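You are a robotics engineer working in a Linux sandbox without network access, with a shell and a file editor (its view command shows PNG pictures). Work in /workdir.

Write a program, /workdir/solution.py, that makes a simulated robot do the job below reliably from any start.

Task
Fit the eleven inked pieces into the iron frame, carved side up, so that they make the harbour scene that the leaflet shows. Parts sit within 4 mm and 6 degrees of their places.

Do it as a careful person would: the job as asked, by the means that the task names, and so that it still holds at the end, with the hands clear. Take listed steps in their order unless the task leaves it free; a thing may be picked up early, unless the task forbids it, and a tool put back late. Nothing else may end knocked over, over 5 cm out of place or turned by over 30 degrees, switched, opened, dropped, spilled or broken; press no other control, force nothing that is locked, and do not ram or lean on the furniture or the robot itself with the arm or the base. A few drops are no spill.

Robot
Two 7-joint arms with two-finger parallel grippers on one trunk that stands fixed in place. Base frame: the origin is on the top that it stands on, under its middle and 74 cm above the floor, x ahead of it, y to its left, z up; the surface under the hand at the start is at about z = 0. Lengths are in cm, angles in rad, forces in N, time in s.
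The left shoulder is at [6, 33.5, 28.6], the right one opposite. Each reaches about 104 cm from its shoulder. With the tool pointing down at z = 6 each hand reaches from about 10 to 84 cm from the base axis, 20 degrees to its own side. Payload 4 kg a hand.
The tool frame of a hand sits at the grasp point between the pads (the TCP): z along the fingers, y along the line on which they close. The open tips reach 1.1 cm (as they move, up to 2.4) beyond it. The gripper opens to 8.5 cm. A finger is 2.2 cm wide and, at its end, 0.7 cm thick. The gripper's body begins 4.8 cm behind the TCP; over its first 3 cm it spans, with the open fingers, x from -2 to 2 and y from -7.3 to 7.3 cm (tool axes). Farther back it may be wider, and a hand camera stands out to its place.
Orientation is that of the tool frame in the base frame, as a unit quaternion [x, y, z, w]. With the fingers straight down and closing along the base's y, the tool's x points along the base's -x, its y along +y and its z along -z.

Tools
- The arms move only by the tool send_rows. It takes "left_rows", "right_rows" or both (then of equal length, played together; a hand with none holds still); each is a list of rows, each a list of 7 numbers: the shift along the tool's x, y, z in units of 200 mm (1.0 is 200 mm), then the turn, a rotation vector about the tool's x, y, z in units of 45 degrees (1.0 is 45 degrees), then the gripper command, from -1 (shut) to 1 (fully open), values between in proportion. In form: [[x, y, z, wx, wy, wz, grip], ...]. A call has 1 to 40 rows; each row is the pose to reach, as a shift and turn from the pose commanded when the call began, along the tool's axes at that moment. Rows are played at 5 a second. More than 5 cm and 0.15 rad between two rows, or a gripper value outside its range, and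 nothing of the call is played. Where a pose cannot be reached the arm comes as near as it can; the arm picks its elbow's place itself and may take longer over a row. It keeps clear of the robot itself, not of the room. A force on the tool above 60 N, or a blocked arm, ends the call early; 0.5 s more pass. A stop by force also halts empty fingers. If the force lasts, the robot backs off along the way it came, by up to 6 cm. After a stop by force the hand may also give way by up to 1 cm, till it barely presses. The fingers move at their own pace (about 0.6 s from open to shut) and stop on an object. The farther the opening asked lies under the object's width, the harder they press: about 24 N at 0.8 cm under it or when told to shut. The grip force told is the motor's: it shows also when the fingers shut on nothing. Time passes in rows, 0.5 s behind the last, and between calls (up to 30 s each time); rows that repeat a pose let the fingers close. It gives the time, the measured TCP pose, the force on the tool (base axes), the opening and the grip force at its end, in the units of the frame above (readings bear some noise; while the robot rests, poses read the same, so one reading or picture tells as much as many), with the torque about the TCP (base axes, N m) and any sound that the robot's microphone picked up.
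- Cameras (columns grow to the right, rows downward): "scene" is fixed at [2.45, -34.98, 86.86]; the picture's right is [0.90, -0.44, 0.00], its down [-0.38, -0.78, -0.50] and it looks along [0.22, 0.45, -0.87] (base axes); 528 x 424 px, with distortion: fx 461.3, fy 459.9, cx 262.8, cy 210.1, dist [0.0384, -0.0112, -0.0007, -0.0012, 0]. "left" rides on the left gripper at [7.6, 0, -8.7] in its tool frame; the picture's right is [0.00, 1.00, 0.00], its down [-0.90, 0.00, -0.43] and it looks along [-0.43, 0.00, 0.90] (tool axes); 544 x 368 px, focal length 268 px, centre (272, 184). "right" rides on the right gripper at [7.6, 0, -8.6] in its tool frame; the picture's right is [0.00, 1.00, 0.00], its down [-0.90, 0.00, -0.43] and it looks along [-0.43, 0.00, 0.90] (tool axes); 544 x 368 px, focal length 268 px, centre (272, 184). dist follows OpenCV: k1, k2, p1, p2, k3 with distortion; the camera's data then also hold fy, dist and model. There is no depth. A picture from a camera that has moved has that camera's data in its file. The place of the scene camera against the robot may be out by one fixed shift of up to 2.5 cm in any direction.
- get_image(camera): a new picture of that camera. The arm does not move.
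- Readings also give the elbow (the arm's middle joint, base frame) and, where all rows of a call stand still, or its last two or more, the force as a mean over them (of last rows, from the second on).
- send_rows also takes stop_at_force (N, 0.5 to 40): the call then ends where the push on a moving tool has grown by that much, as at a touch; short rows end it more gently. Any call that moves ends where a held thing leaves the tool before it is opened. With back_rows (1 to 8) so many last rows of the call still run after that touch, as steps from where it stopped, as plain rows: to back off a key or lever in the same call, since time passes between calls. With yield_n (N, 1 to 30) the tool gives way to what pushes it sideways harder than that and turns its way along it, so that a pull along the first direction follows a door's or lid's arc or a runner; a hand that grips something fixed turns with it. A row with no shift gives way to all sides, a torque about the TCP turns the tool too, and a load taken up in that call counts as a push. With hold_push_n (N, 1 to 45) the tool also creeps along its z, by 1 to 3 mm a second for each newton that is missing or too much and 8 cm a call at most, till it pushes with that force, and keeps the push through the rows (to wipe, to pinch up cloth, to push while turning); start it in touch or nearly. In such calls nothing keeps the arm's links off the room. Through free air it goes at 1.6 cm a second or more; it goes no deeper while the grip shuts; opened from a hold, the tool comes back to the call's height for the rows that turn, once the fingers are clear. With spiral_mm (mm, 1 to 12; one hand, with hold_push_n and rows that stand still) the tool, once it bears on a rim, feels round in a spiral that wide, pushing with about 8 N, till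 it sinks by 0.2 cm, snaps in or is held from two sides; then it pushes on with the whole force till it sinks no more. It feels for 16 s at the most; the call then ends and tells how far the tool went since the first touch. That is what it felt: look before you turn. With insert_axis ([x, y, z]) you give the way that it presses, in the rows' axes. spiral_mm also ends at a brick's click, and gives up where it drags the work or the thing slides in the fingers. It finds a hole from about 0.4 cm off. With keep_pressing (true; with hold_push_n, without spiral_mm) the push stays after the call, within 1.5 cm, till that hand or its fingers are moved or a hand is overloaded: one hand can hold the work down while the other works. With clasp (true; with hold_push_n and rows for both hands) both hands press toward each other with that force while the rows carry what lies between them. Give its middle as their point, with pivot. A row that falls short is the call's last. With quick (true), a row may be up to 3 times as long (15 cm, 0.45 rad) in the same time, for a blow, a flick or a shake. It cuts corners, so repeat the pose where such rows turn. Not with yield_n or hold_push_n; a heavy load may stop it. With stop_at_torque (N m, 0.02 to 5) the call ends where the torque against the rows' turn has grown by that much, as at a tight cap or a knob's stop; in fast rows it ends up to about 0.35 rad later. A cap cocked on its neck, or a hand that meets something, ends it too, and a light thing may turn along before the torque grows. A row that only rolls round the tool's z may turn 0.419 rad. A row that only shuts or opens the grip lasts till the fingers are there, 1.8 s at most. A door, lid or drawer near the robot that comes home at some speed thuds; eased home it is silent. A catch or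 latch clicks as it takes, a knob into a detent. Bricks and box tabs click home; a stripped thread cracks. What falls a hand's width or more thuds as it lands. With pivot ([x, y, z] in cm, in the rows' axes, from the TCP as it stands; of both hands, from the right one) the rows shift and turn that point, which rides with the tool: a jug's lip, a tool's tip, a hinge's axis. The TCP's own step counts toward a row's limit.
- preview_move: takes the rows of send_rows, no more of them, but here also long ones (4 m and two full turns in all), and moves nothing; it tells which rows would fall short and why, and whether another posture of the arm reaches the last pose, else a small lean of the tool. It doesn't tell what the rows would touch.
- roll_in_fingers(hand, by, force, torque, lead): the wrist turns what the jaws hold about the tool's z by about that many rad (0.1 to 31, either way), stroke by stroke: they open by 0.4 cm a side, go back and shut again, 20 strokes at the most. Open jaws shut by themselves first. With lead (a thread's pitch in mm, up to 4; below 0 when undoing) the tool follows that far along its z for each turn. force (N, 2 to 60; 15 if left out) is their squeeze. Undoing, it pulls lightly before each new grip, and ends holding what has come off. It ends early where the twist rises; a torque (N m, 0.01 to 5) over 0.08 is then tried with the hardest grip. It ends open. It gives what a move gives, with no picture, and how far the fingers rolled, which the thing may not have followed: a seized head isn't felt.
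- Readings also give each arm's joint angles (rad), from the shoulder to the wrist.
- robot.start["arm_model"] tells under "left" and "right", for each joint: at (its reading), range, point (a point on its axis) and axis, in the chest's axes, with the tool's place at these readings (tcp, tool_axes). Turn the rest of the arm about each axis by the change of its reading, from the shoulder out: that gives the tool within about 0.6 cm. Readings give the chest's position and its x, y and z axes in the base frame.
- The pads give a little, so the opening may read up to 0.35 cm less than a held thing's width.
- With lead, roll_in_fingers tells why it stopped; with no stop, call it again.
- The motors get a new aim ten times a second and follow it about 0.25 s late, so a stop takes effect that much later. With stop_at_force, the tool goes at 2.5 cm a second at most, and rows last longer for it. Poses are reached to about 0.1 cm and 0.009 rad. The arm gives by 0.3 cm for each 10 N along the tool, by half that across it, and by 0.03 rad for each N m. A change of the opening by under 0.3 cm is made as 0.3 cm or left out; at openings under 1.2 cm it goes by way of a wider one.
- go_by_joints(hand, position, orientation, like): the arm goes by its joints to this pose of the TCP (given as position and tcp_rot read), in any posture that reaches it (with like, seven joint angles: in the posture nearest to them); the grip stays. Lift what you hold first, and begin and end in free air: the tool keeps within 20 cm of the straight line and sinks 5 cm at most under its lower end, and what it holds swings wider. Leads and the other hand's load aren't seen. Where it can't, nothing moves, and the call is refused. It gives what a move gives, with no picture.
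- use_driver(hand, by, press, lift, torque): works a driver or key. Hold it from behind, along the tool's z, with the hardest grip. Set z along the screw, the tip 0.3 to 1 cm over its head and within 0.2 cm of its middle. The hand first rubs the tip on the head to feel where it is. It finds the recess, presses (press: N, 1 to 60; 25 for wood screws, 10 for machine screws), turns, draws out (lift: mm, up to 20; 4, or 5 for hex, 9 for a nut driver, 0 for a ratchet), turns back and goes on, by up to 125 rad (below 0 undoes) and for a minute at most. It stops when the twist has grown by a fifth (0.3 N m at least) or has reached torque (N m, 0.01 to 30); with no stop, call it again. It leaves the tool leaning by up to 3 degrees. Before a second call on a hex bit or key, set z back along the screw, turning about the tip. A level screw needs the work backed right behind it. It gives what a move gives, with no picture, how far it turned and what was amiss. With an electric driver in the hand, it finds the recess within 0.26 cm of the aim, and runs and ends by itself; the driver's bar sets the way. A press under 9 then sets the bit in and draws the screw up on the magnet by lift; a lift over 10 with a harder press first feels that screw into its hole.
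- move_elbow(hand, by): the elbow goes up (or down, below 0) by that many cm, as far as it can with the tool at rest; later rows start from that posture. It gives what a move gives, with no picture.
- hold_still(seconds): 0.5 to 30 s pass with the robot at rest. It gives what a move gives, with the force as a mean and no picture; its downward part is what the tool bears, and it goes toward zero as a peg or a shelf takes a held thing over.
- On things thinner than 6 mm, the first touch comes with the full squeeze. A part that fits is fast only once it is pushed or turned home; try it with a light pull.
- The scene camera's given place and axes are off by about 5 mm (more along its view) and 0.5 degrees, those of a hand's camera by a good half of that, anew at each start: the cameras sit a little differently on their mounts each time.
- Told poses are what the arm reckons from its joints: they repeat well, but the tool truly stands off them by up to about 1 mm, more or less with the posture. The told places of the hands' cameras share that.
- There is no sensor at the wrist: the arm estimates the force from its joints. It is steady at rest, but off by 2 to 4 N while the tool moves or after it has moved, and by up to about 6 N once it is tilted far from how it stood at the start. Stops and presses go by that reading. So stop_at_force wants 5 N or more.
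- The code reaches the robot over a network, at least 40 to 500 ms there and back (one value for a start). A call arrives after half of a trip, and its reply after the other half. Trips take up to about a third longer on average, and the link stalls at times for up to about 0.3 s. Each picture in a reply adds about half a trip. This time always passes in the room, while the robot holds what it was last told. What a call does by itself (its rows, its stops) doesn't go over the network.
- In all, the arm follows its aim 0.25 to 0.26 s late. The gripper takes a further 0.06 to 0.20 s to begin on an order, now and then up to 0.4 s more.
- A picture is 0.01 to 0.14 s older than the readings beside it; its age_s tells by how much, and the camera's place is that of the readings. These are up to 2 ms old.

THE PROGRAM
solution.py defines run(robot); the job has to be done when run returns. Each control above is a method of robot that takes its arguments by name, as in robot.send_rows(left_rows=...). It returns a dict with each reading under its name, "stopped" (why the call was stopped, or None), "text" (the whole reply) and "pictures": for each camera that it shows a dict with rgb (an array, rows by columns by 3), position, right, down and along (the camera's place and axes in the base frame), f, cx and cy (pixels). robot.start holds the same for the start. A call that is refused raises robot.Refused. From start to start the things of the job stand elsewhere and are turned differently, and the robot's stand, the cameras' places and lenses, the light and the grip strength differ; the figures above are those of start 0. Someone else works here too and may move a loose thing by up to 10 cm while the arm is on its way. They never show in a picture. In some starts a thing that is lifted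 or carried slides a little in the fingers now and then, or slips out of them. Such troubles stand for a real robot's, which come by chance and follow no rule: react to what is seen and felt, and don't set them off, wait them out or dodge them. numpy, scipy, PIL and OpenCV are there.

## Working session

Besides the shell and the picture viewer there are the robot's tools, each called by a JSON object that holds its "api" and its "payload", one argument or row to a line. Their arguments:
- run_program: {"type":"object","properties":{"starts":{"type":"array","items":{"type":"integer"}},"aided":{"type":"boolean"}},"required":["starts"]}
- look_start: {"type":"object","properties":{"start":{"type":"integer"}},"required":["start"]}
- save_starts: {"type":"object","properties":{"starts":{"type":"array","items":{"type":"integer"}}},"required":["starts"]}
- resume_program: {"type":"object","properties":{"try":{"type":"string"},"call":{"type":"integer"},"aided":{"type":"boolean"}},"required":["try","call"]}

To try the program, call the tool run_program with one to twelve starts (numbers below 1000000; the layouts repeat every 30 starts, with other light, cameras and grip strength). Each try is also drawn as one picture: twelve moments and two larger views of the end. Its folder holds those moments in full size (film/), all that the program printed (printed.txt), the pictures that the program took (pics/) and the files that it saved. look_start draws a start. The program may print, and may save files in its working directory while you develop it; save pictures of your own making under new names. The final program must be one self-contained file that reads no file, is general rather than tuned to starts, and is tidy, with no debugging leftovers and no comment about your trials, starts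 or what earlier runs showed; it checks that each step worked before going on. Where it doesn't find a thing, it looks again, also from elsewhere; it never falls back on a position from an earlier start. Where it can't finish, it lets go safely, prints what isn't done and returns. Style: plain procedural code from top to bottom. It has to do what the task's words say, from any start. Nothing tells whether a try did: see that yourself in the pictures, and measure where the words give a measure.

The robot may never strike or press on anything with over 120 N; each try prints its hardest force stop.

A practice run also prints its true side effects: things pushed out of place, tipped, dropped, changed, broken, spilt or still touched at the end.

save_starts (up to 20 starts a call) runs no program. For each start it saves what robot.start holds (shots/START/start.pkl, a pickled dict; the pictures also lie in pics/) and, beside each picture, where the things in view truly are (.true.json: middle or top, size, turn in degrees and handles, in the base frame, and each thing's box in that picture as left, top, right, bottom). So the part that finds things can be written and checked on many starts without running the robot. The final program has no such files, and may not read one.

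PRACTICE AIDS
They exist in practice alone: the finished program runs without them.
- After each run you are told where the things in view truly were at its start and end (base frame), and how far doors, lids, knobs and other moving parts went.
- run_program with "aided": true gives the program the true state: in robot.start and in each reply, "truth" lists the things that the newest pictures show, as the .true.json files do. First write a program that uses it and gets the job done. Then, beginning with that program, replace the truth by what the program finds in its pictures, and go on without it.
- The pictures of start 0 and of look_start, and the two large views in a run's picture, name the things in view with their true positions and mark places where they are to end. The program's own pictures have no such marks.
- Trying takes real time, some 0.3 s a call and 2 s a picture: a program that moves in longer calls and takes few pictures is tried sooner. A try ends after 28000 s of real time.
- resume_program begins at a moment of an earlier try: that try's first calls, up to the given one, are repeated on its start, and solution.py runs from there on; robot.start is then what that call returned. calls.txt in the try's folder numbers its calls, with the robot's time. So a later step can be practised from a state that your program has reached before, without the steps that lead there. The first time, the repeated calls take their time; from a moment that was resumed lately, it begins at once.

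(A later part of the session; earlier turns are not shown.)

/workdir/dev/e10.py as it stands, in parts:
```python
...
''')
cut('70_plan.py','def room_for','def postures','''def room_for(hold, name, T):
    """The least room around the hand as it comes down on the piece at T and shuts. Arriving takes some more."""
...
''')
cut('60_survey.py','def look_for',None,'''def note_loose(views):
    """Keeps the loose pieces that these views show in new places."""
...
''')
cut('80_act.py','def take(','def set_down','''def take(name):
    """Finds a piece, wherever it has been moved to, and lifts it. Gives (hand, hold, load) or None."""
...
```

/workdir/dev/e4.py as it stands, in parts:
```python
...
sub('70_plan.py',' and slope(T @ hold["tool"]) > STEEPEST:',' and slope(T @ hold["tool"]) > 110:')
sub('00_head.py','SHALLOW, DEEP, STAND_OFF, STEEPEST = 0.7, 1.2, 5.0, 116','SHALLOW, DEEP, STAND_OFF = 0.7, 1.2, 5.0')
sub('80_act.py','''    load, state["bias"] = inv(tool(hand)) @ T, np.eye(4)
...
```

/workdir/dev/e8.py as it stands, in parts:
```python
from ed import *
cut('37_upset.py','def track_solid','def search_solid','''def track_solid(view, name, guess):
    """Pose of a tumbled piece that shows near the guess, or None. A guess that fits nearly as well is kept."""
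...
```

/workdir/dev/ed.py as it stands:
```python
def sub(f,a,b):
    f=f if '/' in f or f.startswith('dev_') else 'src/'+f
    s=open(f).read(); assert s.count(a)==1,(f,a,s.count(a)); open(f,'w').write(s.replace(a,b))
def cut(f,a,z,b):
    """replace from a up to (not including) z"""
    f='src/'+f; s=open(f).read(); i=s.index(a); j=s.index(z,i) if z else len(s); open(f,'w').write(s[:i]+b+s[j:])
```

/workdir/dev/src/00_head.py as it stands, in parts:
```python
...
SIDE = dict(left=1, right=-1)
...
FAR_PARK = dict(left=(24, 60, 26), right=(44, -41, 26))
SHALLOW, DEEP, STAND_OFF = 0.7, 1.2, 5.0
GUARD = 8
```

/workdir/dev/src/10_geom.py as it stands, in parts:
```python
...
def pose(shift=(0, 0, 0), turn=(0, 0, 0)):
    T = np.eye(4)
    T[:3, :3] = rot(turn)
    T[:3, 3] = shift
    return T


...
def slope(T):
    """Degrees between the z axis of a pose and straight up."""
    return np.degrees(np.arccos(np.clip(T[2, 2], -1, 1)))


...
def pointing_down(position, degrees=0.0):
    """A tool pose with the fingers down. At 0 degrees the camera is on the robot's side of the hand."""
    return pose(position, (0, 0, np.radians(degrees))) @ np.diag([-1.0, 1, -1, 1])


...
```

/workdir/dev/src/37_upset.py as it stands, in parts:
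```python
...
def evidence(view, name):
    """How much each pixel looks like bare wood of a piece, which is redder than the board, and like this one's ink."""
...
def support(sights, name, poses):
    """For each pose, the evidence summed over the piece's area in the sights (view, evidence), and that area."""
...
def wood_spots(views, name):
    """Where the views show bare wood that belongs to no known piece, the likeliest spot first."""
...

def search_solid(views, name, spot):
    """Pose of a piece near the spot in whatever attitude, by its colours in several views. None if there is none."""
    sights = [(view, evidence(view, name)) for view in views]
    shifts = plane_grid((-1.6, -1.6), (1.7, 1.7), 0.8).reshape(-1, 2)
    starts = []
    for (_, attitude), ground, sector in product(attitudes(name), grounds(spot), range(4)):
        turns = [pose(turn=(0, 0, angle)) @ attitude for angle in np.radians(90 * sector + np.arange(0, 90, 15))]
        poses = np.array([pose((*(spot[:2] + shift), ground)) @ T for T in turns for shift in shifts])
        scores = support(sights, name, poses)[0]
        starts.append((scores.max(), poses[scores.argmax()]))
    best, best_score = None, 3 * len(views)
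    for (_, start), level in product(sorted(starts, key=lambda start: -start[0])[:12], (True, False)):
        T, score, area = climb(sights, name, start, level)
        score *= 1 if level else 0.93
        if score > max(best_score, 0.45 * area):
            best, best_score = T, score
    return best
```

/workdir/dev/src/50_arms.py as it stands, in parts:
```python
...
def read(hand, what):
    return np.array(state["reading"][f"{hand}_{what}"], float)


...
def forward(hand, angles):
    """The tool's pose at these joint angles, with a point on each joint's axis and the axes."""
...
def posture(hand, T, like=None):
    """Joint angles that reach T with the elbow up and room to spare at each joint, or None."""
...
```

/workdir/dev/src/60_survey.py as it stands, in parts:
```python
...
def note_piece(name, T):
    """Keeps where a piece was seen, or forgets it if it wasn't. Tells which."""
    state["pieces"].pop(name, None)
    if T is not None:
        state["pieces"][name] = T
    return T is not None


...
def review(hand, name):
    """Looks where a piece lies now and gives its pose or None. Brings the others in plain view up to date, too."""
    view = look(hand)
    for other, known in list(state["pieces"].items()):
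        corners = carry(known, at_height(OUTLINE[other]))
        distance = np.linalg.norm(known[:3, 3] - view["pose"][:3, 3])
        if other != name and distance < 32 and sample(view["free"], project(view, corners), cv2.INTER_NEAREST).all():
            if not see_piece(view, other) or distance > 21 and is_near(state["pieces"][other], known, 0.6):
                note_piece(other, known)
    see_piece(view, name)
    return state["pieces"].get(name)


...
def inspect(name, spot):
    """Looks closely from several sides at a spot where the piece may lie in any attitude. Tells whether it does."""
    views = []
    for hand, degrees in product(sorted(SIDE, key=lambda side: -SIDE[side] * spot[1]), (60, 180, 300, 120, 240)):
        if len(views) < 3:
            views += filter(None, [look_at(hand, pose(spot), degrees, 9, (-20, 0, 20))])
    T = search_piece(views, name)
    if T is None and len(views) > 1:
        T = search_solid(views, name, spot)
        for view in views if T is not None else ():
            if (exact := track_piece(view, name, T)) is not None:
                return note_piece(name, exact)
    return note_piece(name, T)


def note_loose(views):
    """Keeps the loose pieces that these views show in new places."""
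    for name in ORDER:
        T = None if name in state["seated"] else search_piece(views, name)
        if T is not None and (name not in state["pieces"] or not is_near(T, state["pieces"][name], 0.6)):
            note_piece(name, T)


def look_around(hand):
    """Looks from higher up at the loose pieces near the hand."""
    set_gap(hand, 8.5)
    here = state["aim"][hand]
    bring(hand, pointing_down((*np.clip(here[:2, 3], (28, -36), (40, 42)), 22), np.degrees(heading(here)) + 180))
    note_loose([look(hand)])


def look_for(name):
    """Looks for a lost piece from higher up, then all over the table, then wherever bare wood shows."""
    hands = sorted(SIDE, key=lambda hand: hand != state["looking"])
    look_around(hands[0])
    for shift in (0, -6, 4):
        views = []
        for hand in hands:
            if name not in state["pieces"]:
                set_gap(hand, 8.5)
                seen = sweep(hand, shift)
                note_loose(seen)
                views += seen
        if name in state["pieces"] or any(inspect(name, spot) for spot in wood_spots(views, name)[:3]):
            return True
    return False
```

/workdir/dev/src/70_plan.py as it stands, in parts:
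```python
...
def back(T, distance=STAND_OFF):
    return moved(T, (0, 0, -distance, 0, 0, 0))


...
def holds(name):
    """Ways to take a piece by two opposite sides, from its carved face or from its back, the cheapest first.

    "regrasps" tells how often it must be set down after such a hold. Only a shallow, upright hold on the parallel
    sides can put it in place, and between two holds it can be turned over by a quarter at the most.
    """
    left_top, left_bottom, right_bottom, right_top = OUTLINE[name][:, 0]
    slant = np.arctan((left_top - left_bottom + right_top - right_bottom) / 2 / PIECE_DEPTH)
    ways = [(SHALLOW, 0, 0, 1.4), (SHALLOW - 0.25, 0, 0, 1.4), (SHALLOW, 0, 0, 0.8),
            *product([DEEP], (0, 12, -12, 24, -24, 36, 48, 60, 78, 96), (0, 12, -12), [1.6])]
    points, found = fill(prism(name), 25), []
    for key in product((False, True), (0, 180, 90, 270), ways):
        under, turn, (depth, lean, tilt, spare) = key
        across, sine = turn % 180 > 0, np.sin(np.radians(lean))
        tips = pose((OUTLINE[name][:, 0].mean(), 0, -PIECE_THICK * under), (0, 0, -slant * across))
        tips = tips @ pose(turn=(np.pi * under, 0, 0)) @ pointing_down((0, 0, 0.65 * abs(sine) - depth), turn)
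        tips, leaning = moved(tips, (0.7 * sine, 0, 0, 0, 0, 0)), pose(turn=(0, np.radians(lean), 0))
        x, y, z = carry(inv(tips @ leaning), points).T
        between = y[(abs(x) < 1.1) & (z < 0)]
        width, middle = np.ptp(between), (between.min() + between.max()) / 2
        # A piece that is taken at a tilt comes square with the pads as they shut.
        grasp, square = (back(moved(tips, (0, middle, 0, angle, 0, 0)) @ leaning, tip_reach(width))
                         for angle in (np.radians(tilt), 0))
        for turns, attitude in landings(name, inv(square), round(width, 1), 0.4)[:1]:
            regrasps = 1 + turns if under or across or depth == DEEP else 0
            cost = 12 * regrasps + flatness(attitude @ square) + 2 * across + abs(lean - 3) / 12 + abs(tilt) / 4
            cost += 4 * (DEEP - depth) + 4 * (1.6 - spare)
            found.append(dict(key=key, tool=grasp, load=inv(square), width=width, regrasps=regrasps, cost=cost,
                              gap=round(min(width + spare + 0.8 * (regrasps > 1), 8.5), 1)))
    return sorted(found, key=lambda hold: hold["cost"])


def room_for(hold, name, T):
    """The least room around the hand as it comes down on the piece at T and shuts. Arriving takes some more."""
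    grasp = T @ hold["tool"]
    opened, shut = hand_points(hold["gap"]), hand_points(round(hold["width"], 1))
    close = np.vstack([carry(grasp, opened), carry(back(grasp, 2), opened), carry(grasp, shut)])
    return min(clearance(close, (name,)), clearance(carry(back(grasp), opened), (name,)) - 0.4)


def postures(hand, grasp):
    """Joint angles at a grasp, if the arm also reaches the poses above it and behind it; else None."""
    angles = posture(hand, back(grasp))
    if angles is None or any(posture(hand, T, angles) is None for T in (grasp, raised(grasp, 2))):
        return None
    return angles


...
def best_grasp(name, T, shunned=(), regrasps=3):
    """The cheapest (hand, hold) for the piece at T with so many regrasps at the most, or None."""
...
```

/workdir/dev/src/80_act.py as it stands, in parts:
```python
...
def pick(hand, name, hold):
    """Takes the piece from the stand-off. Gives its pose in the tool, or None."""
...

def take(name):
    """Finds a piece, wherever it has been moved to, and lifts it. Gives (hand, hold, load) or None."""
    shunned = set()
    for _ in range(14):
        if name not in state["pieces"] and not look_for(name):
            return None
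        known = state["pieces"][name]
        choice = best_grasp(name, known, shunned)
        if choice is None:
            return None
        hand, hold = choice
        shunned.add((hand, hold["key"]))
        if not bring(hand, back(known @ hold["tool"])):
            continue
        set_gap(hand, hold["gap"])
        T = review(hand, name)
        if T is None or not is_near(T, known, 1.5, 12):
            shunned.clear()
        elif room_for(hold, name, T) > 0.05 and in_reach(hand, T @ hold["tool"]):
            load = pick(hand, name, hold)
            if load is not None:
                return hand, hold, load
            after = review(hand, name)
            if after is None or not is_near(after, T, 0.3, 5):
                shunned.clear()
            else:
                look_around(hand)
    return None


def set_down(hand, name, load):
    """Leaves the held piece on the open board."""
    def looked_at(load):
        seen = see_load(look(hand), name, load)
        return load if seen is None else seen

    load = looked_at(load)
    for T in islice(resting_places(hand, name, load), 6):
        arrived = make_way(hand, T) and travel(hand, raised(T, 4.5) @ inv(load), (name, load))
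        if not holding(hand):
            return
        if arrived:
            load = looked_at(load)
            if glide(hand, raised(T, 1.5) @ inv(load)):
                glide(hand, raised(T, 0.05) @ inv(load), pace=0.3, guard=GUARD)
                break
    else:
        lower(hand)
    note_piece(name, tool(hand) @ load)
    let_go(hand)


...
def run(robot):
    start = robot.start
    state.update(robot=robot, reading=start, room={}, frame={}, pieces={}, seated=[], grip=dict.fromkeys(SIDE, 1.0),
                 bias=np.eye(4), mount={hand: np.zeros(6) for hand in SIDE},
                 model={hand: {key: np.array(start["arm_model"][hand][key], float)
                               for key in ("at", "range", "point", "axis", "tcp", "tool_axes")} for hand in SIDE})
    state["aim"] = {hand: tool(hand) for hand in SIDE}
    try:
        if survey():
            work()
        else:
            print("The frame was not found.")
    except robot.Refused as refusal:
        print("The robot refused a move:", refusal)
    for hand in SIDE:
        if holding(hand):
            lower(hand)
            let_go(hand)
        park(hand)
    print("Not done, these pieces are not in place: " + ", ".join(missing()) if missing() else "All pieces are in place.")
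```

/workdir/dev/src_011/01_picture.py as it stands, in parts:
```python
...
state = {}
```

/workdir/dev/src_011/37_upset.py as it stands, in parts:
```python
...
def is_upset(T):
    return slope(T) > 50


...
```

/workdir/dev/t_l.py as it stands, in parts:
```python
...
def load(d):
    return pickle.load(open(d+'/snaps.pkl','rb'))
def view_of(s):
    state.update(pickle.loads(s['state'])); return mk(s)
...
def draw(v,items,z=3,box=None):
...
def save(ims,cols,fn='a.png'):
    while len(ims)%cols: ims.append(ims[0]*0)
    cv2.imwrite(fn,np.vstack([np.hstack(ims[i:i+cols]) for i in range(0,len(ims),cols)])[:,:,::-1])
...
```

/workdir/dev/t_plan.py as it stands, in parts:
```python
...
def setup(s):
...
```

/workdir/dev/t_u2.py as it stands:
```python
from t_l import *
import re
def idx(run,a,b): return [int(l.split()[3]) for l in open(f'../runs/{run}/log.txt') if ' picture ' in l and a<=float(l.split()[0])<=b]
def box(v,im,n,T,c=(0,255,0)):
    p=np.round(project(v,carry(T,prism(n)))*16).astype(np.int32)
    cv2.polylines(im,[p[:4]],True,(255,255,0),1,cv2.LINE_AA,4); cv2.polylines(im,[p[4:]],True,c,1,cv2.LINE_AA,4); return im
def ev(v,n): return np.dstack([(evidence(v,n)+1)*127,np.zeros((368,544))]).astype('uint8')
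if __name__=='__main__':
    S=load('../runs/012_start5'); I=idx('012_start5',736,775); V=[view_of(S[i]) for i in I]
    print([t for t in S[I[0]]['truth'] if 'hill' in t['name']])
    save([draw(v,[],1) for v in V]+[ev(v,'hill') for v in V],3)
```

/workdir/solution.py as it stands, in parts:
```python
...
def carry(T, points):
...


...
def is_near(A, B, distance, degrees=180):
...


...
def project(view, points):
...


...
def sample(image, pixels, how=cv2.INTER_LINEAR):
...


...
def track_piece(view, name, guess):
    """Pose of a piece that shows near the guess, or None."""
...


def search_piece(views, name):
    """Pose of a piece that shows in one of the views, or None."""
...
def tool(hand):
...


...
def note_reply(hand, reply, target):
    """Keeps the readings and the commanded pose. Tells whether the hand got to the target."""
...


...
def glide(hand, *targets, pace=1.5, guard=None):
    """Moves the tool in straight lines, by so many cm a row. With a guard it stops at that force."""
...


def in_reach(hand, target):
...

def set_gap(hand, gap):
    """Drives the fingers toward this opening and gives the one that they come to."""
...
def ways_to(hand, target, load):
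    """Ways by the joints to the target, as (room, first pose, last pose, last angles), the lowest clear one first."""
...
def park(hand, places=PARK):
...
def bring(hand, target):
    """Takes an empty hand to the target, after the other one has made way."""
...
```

```bash
cd /workdir/dev; cat > t_g.py <<'EOF'
from t_u2 import *
from t_plan import setup
setup(7); S=load('../runs/013_start7'); i=idx('013_start7',464,465)[0]; v=view_of(S[i]); state['reading']=S[i]['read']
q0=read('right','joint angles'); print(q0, state['model']['right']['range'].T)
import re
for l in open('../runs/013_start7/log.txt'):
    m=re.match(r' *([\d.]+) +travel right <(\S+) (\S+) (\S+) h(\S+) s(\S+)> \(gull',l)
    if not m: continue
    t,x,y,z,h,s=map(float,m.groups())
    T=pointing_down((x,y,z),h-180)@pose(turn=(0,np.radians(s),0)); q=posture('right',T)
    P=np.array([forward('right',a)[0][:3,3] for a in np.linspace(q0,q,40)]); d=P[-1]-P[0]; u=np.clip((P-P[0])@d/(d@d),0,1)
    print(t,q.round(2),'dev %.0f sag %.0f'%(np.linalg.norm(P-P[0]-u[:,None]*d,axis=1).max(),min(P[0,2],P[-1,2])-P[:,2].min()))
    if t>490: break
i=idx('013_start7',866,867)[0]; v=view_of(S[i]); state['reading']=S[i]['read']; V=[view_of(S[k]) for k in idx('013_start7',823,867)]
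T=search_solid(V,'sun',np.array([16,20.8,2.2])); print(T,[t for t in S[i]['truth'] if 'sun' in t['name']]); state['pieces']['sun']=T
print([(h['key'][:2],h['key'][2][1:3],round(float(room_for(h,'sun',T)),1),[postures(k,T@h['tool']) is not None for k in SIDE]) for h in holds('sun') if slope(T@h['tool'])>110 and h['key'][2][2]==0])
save([box(v,draw(v,[],1),'sun',T) for v in V]+[box(v,ev(v,'sun'),'sun',T) for v in V],3)
EOF
python t_g.py | sed 's/False/F/g; s/True/T/g; s/, /,/g' | cut -c1-900 | tail -n +1 | head -40
```

```text
[ 0.794  0.969 -0.065  1.545 -0.881  1.105  2.539] [[-3.054 -2.199 -3.054  0.035 -3.054 -2.042 -3.054]
 [ 3.054  2.199  3.054  2.531  3.054  2.042  3.054]]
477.2 [ 0.23  0.92  0.    2.02 -0.66  1.2  -0.14] dev 4 sag 1
477.2 [ 0.45  1.03 -0.    1.58 -1.13  1.22 -0.56] dev 0 sag 0
477.2 [1.26 1.02 0.   1.6  0.72 1.42 0.39] dev 13 sag 5
477.2 [ 0.75  1.46 -0.4   0.49 -0.36  1.95 -0.87] dev 3 sag 0
477.2 [ 1.15  1.2  -0.    1.08  0.13  1.9   0.12] dev 6 sag 2
477.2 [ 0.46  0.94  0.    1.89 -0.45  1.32 -0.15] dev 3 sag 1
477.2 [ 0.45  0.93  0.    1.95 -0.87  1.2  -0.23] dev 2 sag 1
477.2 [ 0.85  1.17  0.    1.16 -0.1   1.86 -0.08] dev 3 sag 1
[[ 0.23   0.965  0.125 15.604]
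 [ 0.005 -0.13   0.991 21.995]
 [ 0.973 -0.228 -0.035  1.811]
 [ 0.     0.     0.     1.   ]] [{'name': 'sun piece','centre': [15.6,20.6,1.9],'size': [5.2,4.1,2.1],'yaw': 170.0,'tilt': 90,'foot_top_z': [-1.1,5.0]}]
[((F,0),(24,0),-4.7,[T,F]),((F,180),(-24,0),-1.4,[T,F]),((F,0),(36,0),-2.2,[F,F]),((F,0),(48,0),-0.4,[F,F]),((F,0),(60,0),-0.3,[F,F]),((T,0),(48,0),-0.4,[T,T]),((T,0),(60,0),-0.4,[T,T]),((F,0),(78,0),-0.6,[F,T]),((T,0),(78,0),-0.4,[F,T]),((T,180),(-24,0),-0.9,[T,F]),((F,0),(96,0),-0.4,[F,T]),((T,0),(96,0),-0.5,[F,T]),((T,0),(24,0),-3.8,[T,F]),((T,0),(36,0),-1.2,[T,F])]
```

```bash
cd /workdir/dev; cat > e11.py <<'EOF'
from ed import *
sub('70_plan.py','''    ways = [(SHALLOW, 0, 0, 1.4), (SHALLOW - 0.25, 0, 0, 1.4), (SHALLOW, 0, 0, 0.8),
            *product([DEEP], (0, 12, -12, 24, -24, 36, 48, 60, 78, 96), (0, 12, -12), [1.6])]
''','''    ways = [(SHALLOW, 0, 0, 1.4, 0), (SHALLOW - 0.25, 0, 0, 1.4, 0), (SHALLOW, 0, 0, 0.8, 0),
            *product([DEEP], (0, 12, -12, 24, -24, 36, 48, 60, 78, 96), (0, 12, -12), [1.6], [0]),
            *product([DEEP], (0, 48, 60, 78, 96), (0, 12, -12), [1.6], [1.2])]
''')
sub('70_plan.py','(depth, lean, tilt, spare) = key','(depth, lean, tilt, spare, aside) = key')
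sub('70_plan.py','(0.7 * sine, 0, 0, 0, 0, 0)','(0.7 * sine - aside, 0, 0, 0, 0, 0)')
sub('70_plan.py','cost += 4 * (DEEP - depth) + 4 * (1.6 - spare)','cost += 4 * (DEEP - depth) + 4 * (1.6 - spare) + 2 * aside')
cut('60_survey.py','''    T = search_piece(views, name)
    if T is None and len(views) > 1:''','def note_loose','''    T = search_solid(views, name, spot, search_piece(views, name)) if len(views) > 1 else None
    for view in views if T is not None and is_upset(T) else ():
        exact = track_piece(view, name, T)
        if exact is not None:
            return note_piece(name, exact)
    return note_piece(name, T)


''')
sub('37_upset.py','''def search_solid(views, name, spot):
    """Pose of a piece near the spot in whatever attitude, by its colours in several views. None if there is none."""
''','''def search_solid(views, name, spot, favoured):
    """Pose of a piece near the spot in any attitude, by its colours in several views, or None.

    A favoured pose, if there is one, is kept unless another fits much better.
    """
''')
sub('37_upset.py','''    best, best_score = None, 3 * len(views)
''','''    best, best_score = favoured, 3 * len(views)
    if favoured is not None:
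        best_score = max(best_score, 1.25 * support(sights, name, favoured[None])[0][0])
''')
sub('60_survey.py','''        if other != name and distance < 32 and sample(view["free"], project(view, corners), cv2.INTER_NEAREST).all():
''','''        in_view = distance < 32 and sample(view["free"], project(view, corners), cv2.INTER_NEAREST).all()
        if other != name and in_view and not is_upset(known):
''')
sub('60_survey.py','''        T = None if name in state["seated"] else search_piece(views, name)
''','''        upset = name in state["pieces"] and is_upset(state["pieces"][name])
        T = None if upset or name in state["seated"] else search_piece(views, name)
''')
sub('60_survey.py','''    for shift in (0, -6, 4):
        views = []
        for hand in hands:
''','''    for shift in (0, -6, 4):
        if name in state["pieces"] or state["searches"] >= SEARCHES:
            break
        state["searches"] += 1
        views = []
        for hand in hands:
''')
sub('60_survey.py','''        if name in state["pieces"] or any(inspect(name, spot) for spot in wood_spots(views, name)[:3]):
            return True
    return False
''','''        for spot in wood_spots(views, name)[:3]:
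            if name not in state["pieces"]:
                inspect(name, spot)
    return name in state["pieces"]
''')
sub('00_head.py','GUARD = 8','GUARD, SEARCHES = 8, 20')
sub('80_act.py','bias=np.eye(4),','bias=np.eye(4), searches=0,')
cut('80_act.py','def take(','def set_down','''def take(name):
    """Finds a piece, wherever it has been moved to, and lifts it. Gives (hand, hold, load) or None."""
    shunned, known, misses = set(), None, 0
    for _ in range(14):
        if name not in state["pieces"] and not look_for(name):
            return None
        if known is None or not is_near(state["pieces"][name], known, 1.5, 12):
            shunned, misses = set(), 0
        known = state["pieces"][name]
        choice = best_grasp(name, known, shunned)
        if choice is None:
            return None
        hand, hold = choice
        shunned.add((hand, hold["key"]))
        if not bring(hand, back(known @ hold["tool"])):
            continue
        set_gap(hand, hold["gap"])
        T = review(hand, name)
        if T is None:
            misses += 1
            if misses > 1:
                inspect(name, known[:3, 3])
        elif is_near(T, known, 1.5, 12) and room_for(hold, name, T) > 0.05 and in_reach(hand, T @ hold["tool"]):
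            load = pick(hand, name, hold)
            if load is not None:
                return hand, hold, load
            after = review(hand, name)
            if after is None or not is_near(after, T, 0.3, 5):
                shunned.clear()
            else:
                look_around(hand)
    return None


''')
EOF
python e11.py; cat > t_u6.py <<'EOF'
from t_u2 import *
from t_plan import setup
for run,n,cl,sp in (('013_start5','ray',(949,984),(26.4,22.4,2.2)),('013_start7','sun',(823,867),(16,20.8,2.2)),('013_start7','gull',(570,608),(20.4,-2.8,2.2)),('013_start5','sun',(735,772),(29.2,-8.8,2.2))):
    setup(5); S=load('../runs/'+run); I=idx(run,*cl); V=[view_of(S[i]) for i in I]; state['reading']=S[I[-1]]['read']; F=search_piece(V,n); T=search_solid(V,n,np.array(sp),F)
    print(n,[(t['centre'],t['yaw'],t['tilt']) for t in S[I[0]]['truth'] if n in t['name']],F is not None and (slope(F),support([(v,evidence(v,n)) for v in V],n,F[None])[0]),carry(T,[0,0,-1.05]),round(slope(T)),support([(v,evidence(v,n)) for v in V],n,T[None])[0],[(lambda E:E is not None and round(slope(E)))(track_piece(v,n,T)) for v in V])
    c=best_grasp(n,T); print(c and (c[0],c[1]['key']))
EOF
python t_u6.py; cat src/*.py > ../solution.py; cat >> ../solution.py <<'EOF'

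import pickle
def run(robot):
    start = robot.start
    state.update(robot=robot, reading=start, room={}, frame={}, pieces={}, seated=[], grip=dict.fromkeys(SIDE, 1.0),
                 model={hand: {key: np.array(start["arm_model"][hand][key], float) for key in ("at", "range", "point", "axis", "tcp", "tool_axes")} for hand in SIDE})
    state["aim"] = {hand: tool(hand) for hand in SIDE}
    state['room'] = dict(board=pose((37.5, 9, .9)), tub=pose((47, -41, 8.5), (0, 0, np.pi / 2)), leaflet=pose((54.2, 17, .2)))
    park('left', FAR_PARK); rng = np.random.default_rng(0); out = []
    while len(out) < 120:
        T = pointing_down((rng.uniform(22, 42), rng.uniform(-15, 15), rng.uniform(9, 13)), rng.uniform(0, 360)) @ pose(turn=(0, np.radians(rng.choice([0, 30, -30, -42, 48, 60])), 0))
        for _, first, last, angles in islice(ways_to('right', T, None), 1):
            if not is_near(first, state['aim']['right'], .1): glide('right', first)
            q0 = read('right', 'joint angles')
            try:
                r = robot.go_by_joints(hand='right', position=last[:3, 3].tolist(), like=angles.tolist(), orientation=Rotation.from_matrix(last[:3, :3]).as_quat().tolist())
                ok = note_reply('right', r, last); out.append((1, q0, angles, read('right', 'joint angles'), first, last, ok))
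            except robot.Refused as e: out.append((0, q0, angles, None, first, last, str(e)))
    pickle.dump(out, open('probe.pkl', 'wb'))
EOF
```

```text
ray [([25.7, 23.0, 3.0], -41.0, 90)] (np.float64(28.774187345939666), array([-19.17])) [25.735 22.914  2.95 ] 90 [31.18] [89, False, False]
('right', (False, 90, (1.2, 60, 0, 1.6, 0)))
sun [([15.6, 20.6, 1.9], 170.0, 90)] False [15.473 20.954  1.847] 92 [22.21] [False, False, False]
('left', (True, 0, (1.2, 48, 0, 1.6, 1.2)))
gull [([20.5, -2.5, 2.9], -48.0, 161)] False [20.534 -2.614  2.673] 159 [37.804] [False, False, False]
('right', (True, 90, (1.2, 48, 0, 1.6, 0)))
sun [([29.7, -8.7, 3.2], -52.0, 90)] False [29.718 -8.778  3.172] 90 [27.583] [False, 90, False]
('left', (False, 0, (1.2, 48, 0, 1.6, 1.2)))
```

{"api": "run_program", "payload": {
  "starts": [0],
  "aided": true
}}

```text
start 0: the program ran to its end; ended at 997 s after 130 calls; force stops 0; side effects: none; picture: runs/014_start0/film.png
truly, at the start (base frame, cm): iron frame middle [35.0, 9.0, 1.6], turned -90.0 degrees; reed piece middle [44.7, -7.4, 2.0], turned -38.0 degrees; wave piece middle [36.9, 45.0, 1.6], turned -136.0 degrees; fish piece middle [21.4, -22.2, 1.5], turned -156.0 degrees; pebble piece middle [47.8, 16.3, 2.0], turned 60.0 degrees; hill piece middle [26.8, 32.9, 2.0], turned 138.0 degrees; boat piece middle [44.9, -16.0, 2.0], turned -113.0 degrees; tower piece middle [37.1, 24.3, 2.0], turned -12.0 degrees; cloud piece middle [48.1, 1.1, 2.0], turned 22.0 degrees; gull piece middle [19.4, 22.4, 1.1], turned -49.0 degrees; sun piece middle [23.9, -8.6, 2.0], turned -146.0 degrees; ray piece middle [39.0, 36.3, 2.0], turned 50.0 degrees; puzzle block leaflet middle [63.7, 17.0, 13.3], turned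 -93.0 degrees; puzzle work board middle [37.5, 9.0, 0.5], turned -90.0 degrees; yellow t-shirt middle [47.2, -39.7, 3.5], its own corners (two of the hem, then the upper outer ends) [[39.5, -40.4, 0.5], [46.7, -39.5, 0.6], [52.3, -49.8, 0.5], [41.8, -32.2, 0.5]], the middle of its top edge [55.8, -42.1, 0.9], 21% lying open; washing tub middle [47.0, -41.0, 4.3], turned -90.0 degrees
truly, at the end (base frame, cm): iron frame middle [35.0, 9.0, 1.6], turned -90.0 degrees; reed piece middle [44.7, -7.4, 2.0], turned -38.0 degrees; wave piece middle [36.9, 45.0, 1.6], turned -136.0 degrees; pebble piece middle [47.8, 16.3, 2.0], turned 60.0 degrees; hill piece middle [26.8, 32.9, 2.0], turned 138.0 degrees; boat piece middle [44.9, -16.0, 2.0], turned -113.0 degrees; tower piece middle [37.1, 24.3, 2.0], turned -12.0 degrees; cloud piece middle [48.1, 1.1, 2.0], turned 22.0 degrees; gull piece middle [19.4, 22.4, 1.1], turned -49.0 degrees; sun piece middle [23.9, -8.6, 2.0], turned -146.0 degrees; ray piece middle [39.0, 36.3, 2.0], turned 50.0 degrees; puzzle work board middle [37.5, 9.0, 0.5], turned -90.0 degrees; puzzle block leaflet middle [63.7, 17.0, 13.3], turned -93.0 degrees
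```

```bash
cd /workdir; ls; ls dev dev/src runs | head -120; wc -l dev/src/*.py; cat dev/build.sh
```

```text
dev
pics
runs
shots
solution.py
start0
dev:
a.png
b.png
build.sh
cal.py
cal0.pkl
cal1.pkl
dev_tail.py
dev_upset.py
draw.pkl
draw0.py
e1.py
e10.py
e11.py
e2.py
e3.py
e4.py
e5.py
e6.py
e7.py
e8.py
e9.py
ed.py
emit.py
hands.png
kin.py
leaf.png
lg.sh
lib0.py
lib1.py
m2.py
mont.py
rect.pkl
rect.py
scene0.png
scene1.png
scene2.png
shape.py
shape0.pkl
sol_009.py
sol_011.py
src
src_011
sumlog.sh
t_b.py
t_b2.py
t_f2.py
t_f3.py
t_f4.py
t_frame.py
t_g.py
t_h.py
t_i.py
t_l.py
t_n.py
t_p1.py
t_p2.py
t_plan.py
t_post.py
t_r.py
t_u.py
t_u2.py
t_u3.py
t_u4.py
t_u5.py
t_u6.py
t_up.py
undef.py
vis0.py

dev/src:
00_head.py
01_picture.py
10_geom.py
20_cam.py
25_model.py
30_frame.py
35_pieces.py
37_upset.py
40_room.py
50_arms.py
60_survey.py
70_plan.py
80_act.py

runs:
002_start1
004_start0
005_start0
006_start0
007_start13
007_start19
007_start26
007_start3
007_start5
007_start7
008_start0
008_start5
009_start0
009_start13
009_start24
009_start25
010_start0
011_start1
011_start18
011_start19
011_start20
011_start25
011_start26
011_start28
011_start3
012_start0
012_start5
012_start7
013_start5
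013_start7
014_start0
   50 dev/src/00_head.py
   34 dev/src/01_picture.py
   95 dev/src/10_geom.py
  117 dev/src/20_cam.py
   57 dev/src/25_model.py
  100 dev/src/30_frame.py
  141 dev/src/35_pieces.py
  110 dev/src/37_upset.py
   35 dev/src/40_room.py
  140 dev/src/50_arms.py
  179 dev/src/60_survey.py
  126 dev/src/70_plan.py
  303 dev/src/80_act.py
 1487 total
cd /workdir/dev; if [ "$1" = final ]; then cat src/*.py > ../solution.py; else cat src/*.py dev_tail.py > ../solution.py; fi; python -c "import ast;ast.parse(open('../solution.py').read())"; wc -l ../solution.py
```

```bash
cd /workdir; cat dev/src/00_head.py dev/src/10_geom.py dev/src/50_arms.py
```

```text
"""Fits the eleven inked pieces of the harbour scene into the iron frame.

Lengths are in cm. Poses are 4 x 4 matrices in the base frame. The pose of a piece lies in the middle of
its carved face and that of the frame in the middle of its rim, both with x along the rows, y toward the
top of the scene and z up.
"""
from functools import lru_cache
from itertools import combinations, islice, product

import cv2
import numpy as np
from scipy.ndimage import gaussian_filter
from scipy.spatial.transform import Rotation

TABLE_LOW, TABLE_HIGH = (-4, -66), (66, 64)
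FRAME_HALF, CHAMFER_HALF, POCKET_HALF = np.array([[9.85, 7.75], [8.63, 6.53], [8.45, 6.35]])
FRAME_THICK, POCKET_DEPTH, BOARD_TOP = 1.3, 0.9, 0.9
RIM_TOP = BOARD_TOP + FRAME_THICK
BOARD_HALF, TUB_HALF, TUB_TOP = np.array([14, 34]), np.array([12.3, 11.3]), 8.5
BACK_WALL, SIDE_WALL = 35, 63
LEAFLET_HALF, LEAFLET_TOP, LEAFLET_RISE = 21, 27, 1.4
PIECE_THICK, PIECE_DEPTH, ROW_PITCH, PLAY = 2.1, 4.1, 4.2, 0.1

# The leaflet's rows from the top, in the order of its steps, and the cuts between pieces (x at top, x at bottom).
ROWS = [(("cloud", "gull", "sun", "ray"), ((-4.5, -3.7), (0.2, -0.4), (3.7, 4.9))),
        (("hill", "boat", "tower"), ((-2.4, -3.4), (2.4, 3.4))),
        (("reed", "wave", "fish", "pebble"), ((-3.7, -4.8), (-0.5, 0.4), (4.7, 3.8)))]
ORDER = [name for names, _ in ROWS for name in names]

# Colour of each ink, as red, green and blue.
INK = dict(cloud=(53, 89, 117), gull=(127, 73, 83), sun=(115, 64, 30), ray=(157, 127, 40), hill=(42, 81, 42),
           boat=(126, 46, 40), tower=(62, 42, 76), reed=(62, 40, 24), wave=(42, 62, 98), fish=(30, 82, 82),
           pebble=(43, 43, 47))



# How far a pose may lie off its guess, in cm and rad along its own axes.
LOOSE = (1, 1, 0.6, 0.2, 0.2, 0.5)
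FLAT = (0.5, 0.5, 0.001, 0.0001, 0.0001, 0.1)
HELD = (0.5, 0.2, 0.3, 0.05, 0.2, 0.1)
DARK, WHITER, EDGE = range(3)

# The robot's fixed parts as upright cylinders: x, y, radius, bottom and top.
ROBOT_COLUMNS = ((0, 0, 5.3, 0, 8), (0, 0, 2.8, 0, 90), (2.5, 0, 3.2, 8.3, 11), (5.6, 1.3, 1.7, 8.3, 11),
                 (5.6, -1.3, 1.7, 8.3, 11), (6, 33.5, 5.7, 0, 36), (6, -33.5, 5.7, 0, 36))
SIDE = dict(left=1, right=-1)
PARK = dict(left=(32, 42, 26), right=(30, -36, 26))
FAR_PARK = dict(left=(24, 60, 26), right=(44, -41, 26))
SHALLOW, DEEP, STAND_OFF = 0.7, 1.2, 5.0
GUARD, SEARCHES = 8, 20
# ---------------------------------------------------------------- geometry

def rot(v):
    return cv2.Rodrigues(np.array(v, float))[0]


def pose(shift=(0, 0, 0), turn=(0, 0, 0)):
    T = np.eye(4)
    T[:3, :3] = rot(turn)
    T[:3, 3] = shift
    return T


def inv(T):
    return np.linalg.inv(T)


def carry(T, points):
    return np.asarray(points, float) @ T[:3, :3].T + T[:3, 3]


def twist(T):
    return np.r_[T[:3, 3], Rotation.from_matrix(T[:3, :3]).as_rotvec()]


def moved(T, step):
    """T after a step (shift and turn) along its own axes."""
    return T @ pose(step[:3], step[3:])


def raised(T, height):
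    return pose((0, 0, height)) @ T


def heading(T):
    return np.arctan2(T[1, 0], T[0, 0])


def slope(T):
    """Degrees between the z axis of a pose and straight up."""
    return np.degrees(np.arccos(np.clip(T[2, 2], -1, 1)))


def is_near(A, B, distance, degrees=180):
    step = twist(inv(A) @ B)
    return np.linalg.norm(step[:3]) <= distance and np.linalg.norm(step[3:]) <= np.radians(degrees + 0.01)


def pointing_down(position, degrees=0.0):
    """A tool pose with the fingers down. At 0 degrees the camera is on the robot's side of the hand."""
    return pose(position, (0, 0, np.radians(degrees))) @ np.diag([-1.0, 1, -1, 1])


def at_height(outline, z=0.0):
    return np.c_[outline, np.full(len(outline), z)]


def rectangle(half):
    return np.array([[-1, 1], [-1, -1], [1, -1], [1, 1]]) * half


def outside(outline, points):
    """How far points lie beyond each side of an anticlockwise convex outline."""
    along = np.roll(outline, -1, 0) - outline
    normal = along[:, ::-1] * [1, -1] / np.linalg.norm(along, axis=1)[:, None]
    return points[..., :2] @ normal.T - (outline * normal).sum(1)


def tip_reach(gap):
    return np.interp(gap, [0, 4.1, 5.5, 7.0, 8.53], [2.40, 2.21, 1.99, 1.62, 1.07])


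def hand_parts(gap):
    """The hand as convex prisms, each an array of corners in the tool frame: first the fingers, then the rest."""
    y, z = gap / 2, tip_reach(gap)
    finger = [(1.1, [(y, z), (y + 0.75, z), (y + 0.75, z - 3.7), (y, z - 3.7)]),
              (0.8, [(y + 0.7, z - 0.7), (y + 1.25, z - 1.0), (y + 2.0, z - 4.4), (y + 0.7, z - 4.4)]),
              (1.7, [(y + 0.5, z - 4.1), (y + 1.8, z - 4.1), (2.4, -9), (0.5, -9)]),
              (1.4, [(y + 1.5, z - 4.7), (y + 3.7, z - 4.8), (min(7.3, y + 4.8), -8.5), (2, -9)])]
    slabs = [(-half, half, np.multiply(shape, (side, 1))) for half, shape in finger for side in (1, -1)]
    body, camera = (-3.6, 3.6, 3.8, -15, -6.1), (3, 10, 2.6, -13, -7.4)
    flange, wrist = (-4.6, 7.5, 4.6, -25, -15), (-4.6, 4.6, 5, -37, -25)
    for back, front, half, low, high in (body, camera, flange, wrist):
        slabs.append((back, front, [(half, high), (half, low), (-half, low), (-half, high)]))
    return [np.array([(x, *corner) for x in (back, front) for corner in shape]) for back, front, shape in slabs]


def fill(corners, count=6):
    """Points all over a convex body."""
    return np.vstack([np.linspace(a, b, count) for a, b in combinations(corners, 2)])


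@lru_cache
def hand_points(gap):
    return np.vstack([fill(part) for part in hand_parts(gap)])


# ---------------------------------------------------------------- the arms

def read(hand, what):
    return np.array(state["reading"][f"{hand}_{what}"], float)


def tool(hand):
    return pose(read(hand, "position"), Rotation.from_quat(read(hand, "tcp_rot")).as_rotvec())


def look(hand):
    state["looking"] = hand
    picture = state["robot"].get_image(camera=hand)["pictures"][hand]
    return make_view(picture, hand, tool(hand), float(read(hand, "finger_gap")))


def forward(hand, angles):
    """The tool's pose at these joint angles, with a point on each joint's axis and the axes."""
    model = state["model"][hand]
    R, shift, points, axes = np.eye(3), np.array(state["reading"]["chest position"], float), [], []
    for point, axis, angle in zip(model["point"], model["axis"], angles - model["at"]):
        points.append(R @ point + shift)
        axes.append(R @ axis)
        R = R @ rot(axis * angle)
        shift = points[-1] - R @ point
    T = np.eye(4)
    T[:3, :3], T[:3, 3] = R @ model["tool_axes"].T, R @ model["tcp"] + shift
    return T, np.array(points), np.array(axes)


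def posture(hand, T, like=None):
    """Joint angles that reach T with the elbow up and room to spare at each joint, or None."""
    model = state["model"][hand]
    bearing = -SIDE[hand] * np.arctan2(T[1, 3] - model["point"][1][1], T[0, 3] - model["point"][1][0])
    starts = [[bearing, 0.5, swing, 1.8, 0, 0.8, 0] for swing in (0, 0.4, -0.4)] if like is None else [like]
    for start in starts:
        angles = np.array(start, float)
        for _ in range(40):
            now, points, axes = forward(hand, angles)
            error = np.r_[(T[:3, 3] - now[:3, 3]) / 30, now[:3, :3] @ twist(inv(now) @ T)[3:], start[2] - angles[2]]
            if np.abs(error).max() < 1e-3:
                angles = (angles + np.pi) % (2 * np.pi) - np.pi
                if np.all((angles > model["range"][:, 0] + 0.08) & (angles < model["range"][:, 1] - 0.08)) and angles[3] > 0.35:
                    return angles
                break
            change = np.vstack([np.cross(axes, now[:3, 3] - points).T / 30, axes.T, np.eye(7)[2]])
            step = np.linalg.solve(change.T @ change + 1e-4 * np.eye(7), change.T @ error)
            angles += step * min(1, 0.5 / np.abs(step).max())
    return None


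def note_reply(hand, reply, target):
    """Keeps the readings and the commanded pose. Tells whether the hand got to the target."""
    state["reading"] = reply
    arrived = not reply["stopped"] and is_near(tool(hand), target, 0.3, 1.5)
    state["aim"][hand] = target if arrived else tool(hand)
    return arrived


def rows_to(hand, targets, pace):
    stops = [np.zeros(6)] + [twist(inv(state["aim"][hand]) @ target) for target in targets]
    legs = np.diff(stops, axis=0)
    counts = np.maximum(np.linalg.norm(legs[:, :3], axis=1) / pace, np.linalg.norm(legs[:, 3:], axis=1) / 0.1)
    counts = (counts * min(1, 35 / (counts.sum() + 1e-9))).astype(int) + 1
    steps = np.vstack([np.linspace(a, b, count + 1)[1:] for a, b, count in zip(stops, stops[1:], counts)])
    return {f"{hand}_rows": np.c_[steps[:, :3] / 20, steps[:, 3:] / (np.pi / 4), [state["grip"][hand]] * len(steps)].tolist()}


def glide(hand, *targets, pace=1.5, guard=None):
    """Moves the tool in straight lines, by so many cm a row. With a guard it stops at that force."""
    options = {} if guard is None else dict(stop_at_force=guard)
    return note_reply(hand, state["robot"].send_rows(**rows_to(hand, targets, pace), **options), targets[-1])


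def in_reach(hand, target):
    return "every row is in reach" in state["robot"].preview_move(**rows_to(hand, [target], 1.5))["text"]


def set_gap(hand, gap):
    """Drives the fingers toward this opening and gives the one that they come to."""
    grip = float(np.clip(gap / 4.25 - 1, -1, 1))
    if abs(grip - state["grip"][hand]) > 0.01:
        state["grip"][hand] = grip
        glide(hand, state["aim"][hand], state["aim"][hand])
    return float(read(hand, "finger_gap"))


def ways_to(hand, target, load):
    """Ways by the joints to the target, as (room, first pose, last pose, last angles), the lowest clear one first."""
    points, skip = hand_points(round(float(read(hand, "finger_gap")), 1)), ()
    if load:
        points, skip = np.vstack([points, carry(load[1], fill(prism(load[0])))]), load[:1]
    start, angles, ending = state["aim"][hand], read(hand, "joint angles"), posture(hand, target)
    least, tight = min(0.4, clearance(carry(start, points), skip) - 0.05), []
    for height in (0, 8, 10, 13, 17, 22) if ending is not None else ():
        first, last = (raised(T, max(0, height - T[2, 3])) for T in (start, target))
        ends = posture(hand, first, angles) if height > start[2, 3] else angles, posture(hand, last, ending)
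        if ends[0] is None or ends[1] is None or 0 < height <= min(start[2, 3], target[2, 3]):
            continue
        path = [forward(hand, q)[0] for q in np.linspace(*ends, int(np.abs(ends[1] - ends[0]).max() / 0.1) + 8)]
        path += [raised(T, share * (end[2, 3] - T[2, 3])) for T, end in ((start, first), (target, last)) for share in (0.3, 0.7)]
        room = min(clearance(carry(T, points), skip) for T in path)
        if room > 1.2:
            yield room, first, last, ends[1]
        elif room > least:
            tight.append((room, first, last, ends[1]))
    yield from sorted(tight, key=lambda way: -way[0] - way[1][2, 3] / 100)


def travel(hand, target, load=None):
    """Takes the hand to the target, as low as is clear. A load is (name, pose in the tool)."""
    for _, first, last, angles in islice(ways_to(hand, target, load), 3):
        if not is_near(first, state["aim"][hand], 0.1) and not glide(hand, first):
            return False
        try:
            reply = state["robot"].go_by_joints(hand=hand, position=last[:3, 3].tolist(), like=angles.tolist(),
                                                orientation=Rotation.from_matrix(last[:3, :3]).as_quat().tolist())
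        except state["robot"].Refused:
            continue
        return note_reply(hand, reply, last) and (is_near(last, target, 0.1) or glide(hand, target))
    return False


def park(hand, places=PARK):
    rest = pointing_down(places[hand], 90 * SIDE[hand])
    return is_near(tool(hand), rest, 1) or travel(hand, rest)


def make_way(hand, target):
    """Parks the other hand, farther off if this one is to work near it."""
    other = "left" if hand == "right" else "right"
    near = target[1, 3] * SIDE[other] > 18 or is_near(tool(other), pointing_down(FAR_PARK[other]), 1)
    return near and park(other, FAR_PARK) or park(other)


def bring(hand, target):
    """Takes an empty hand to the target, after the other one has made way."""
    return make_way(hand, target) and travel(hand, target)
```

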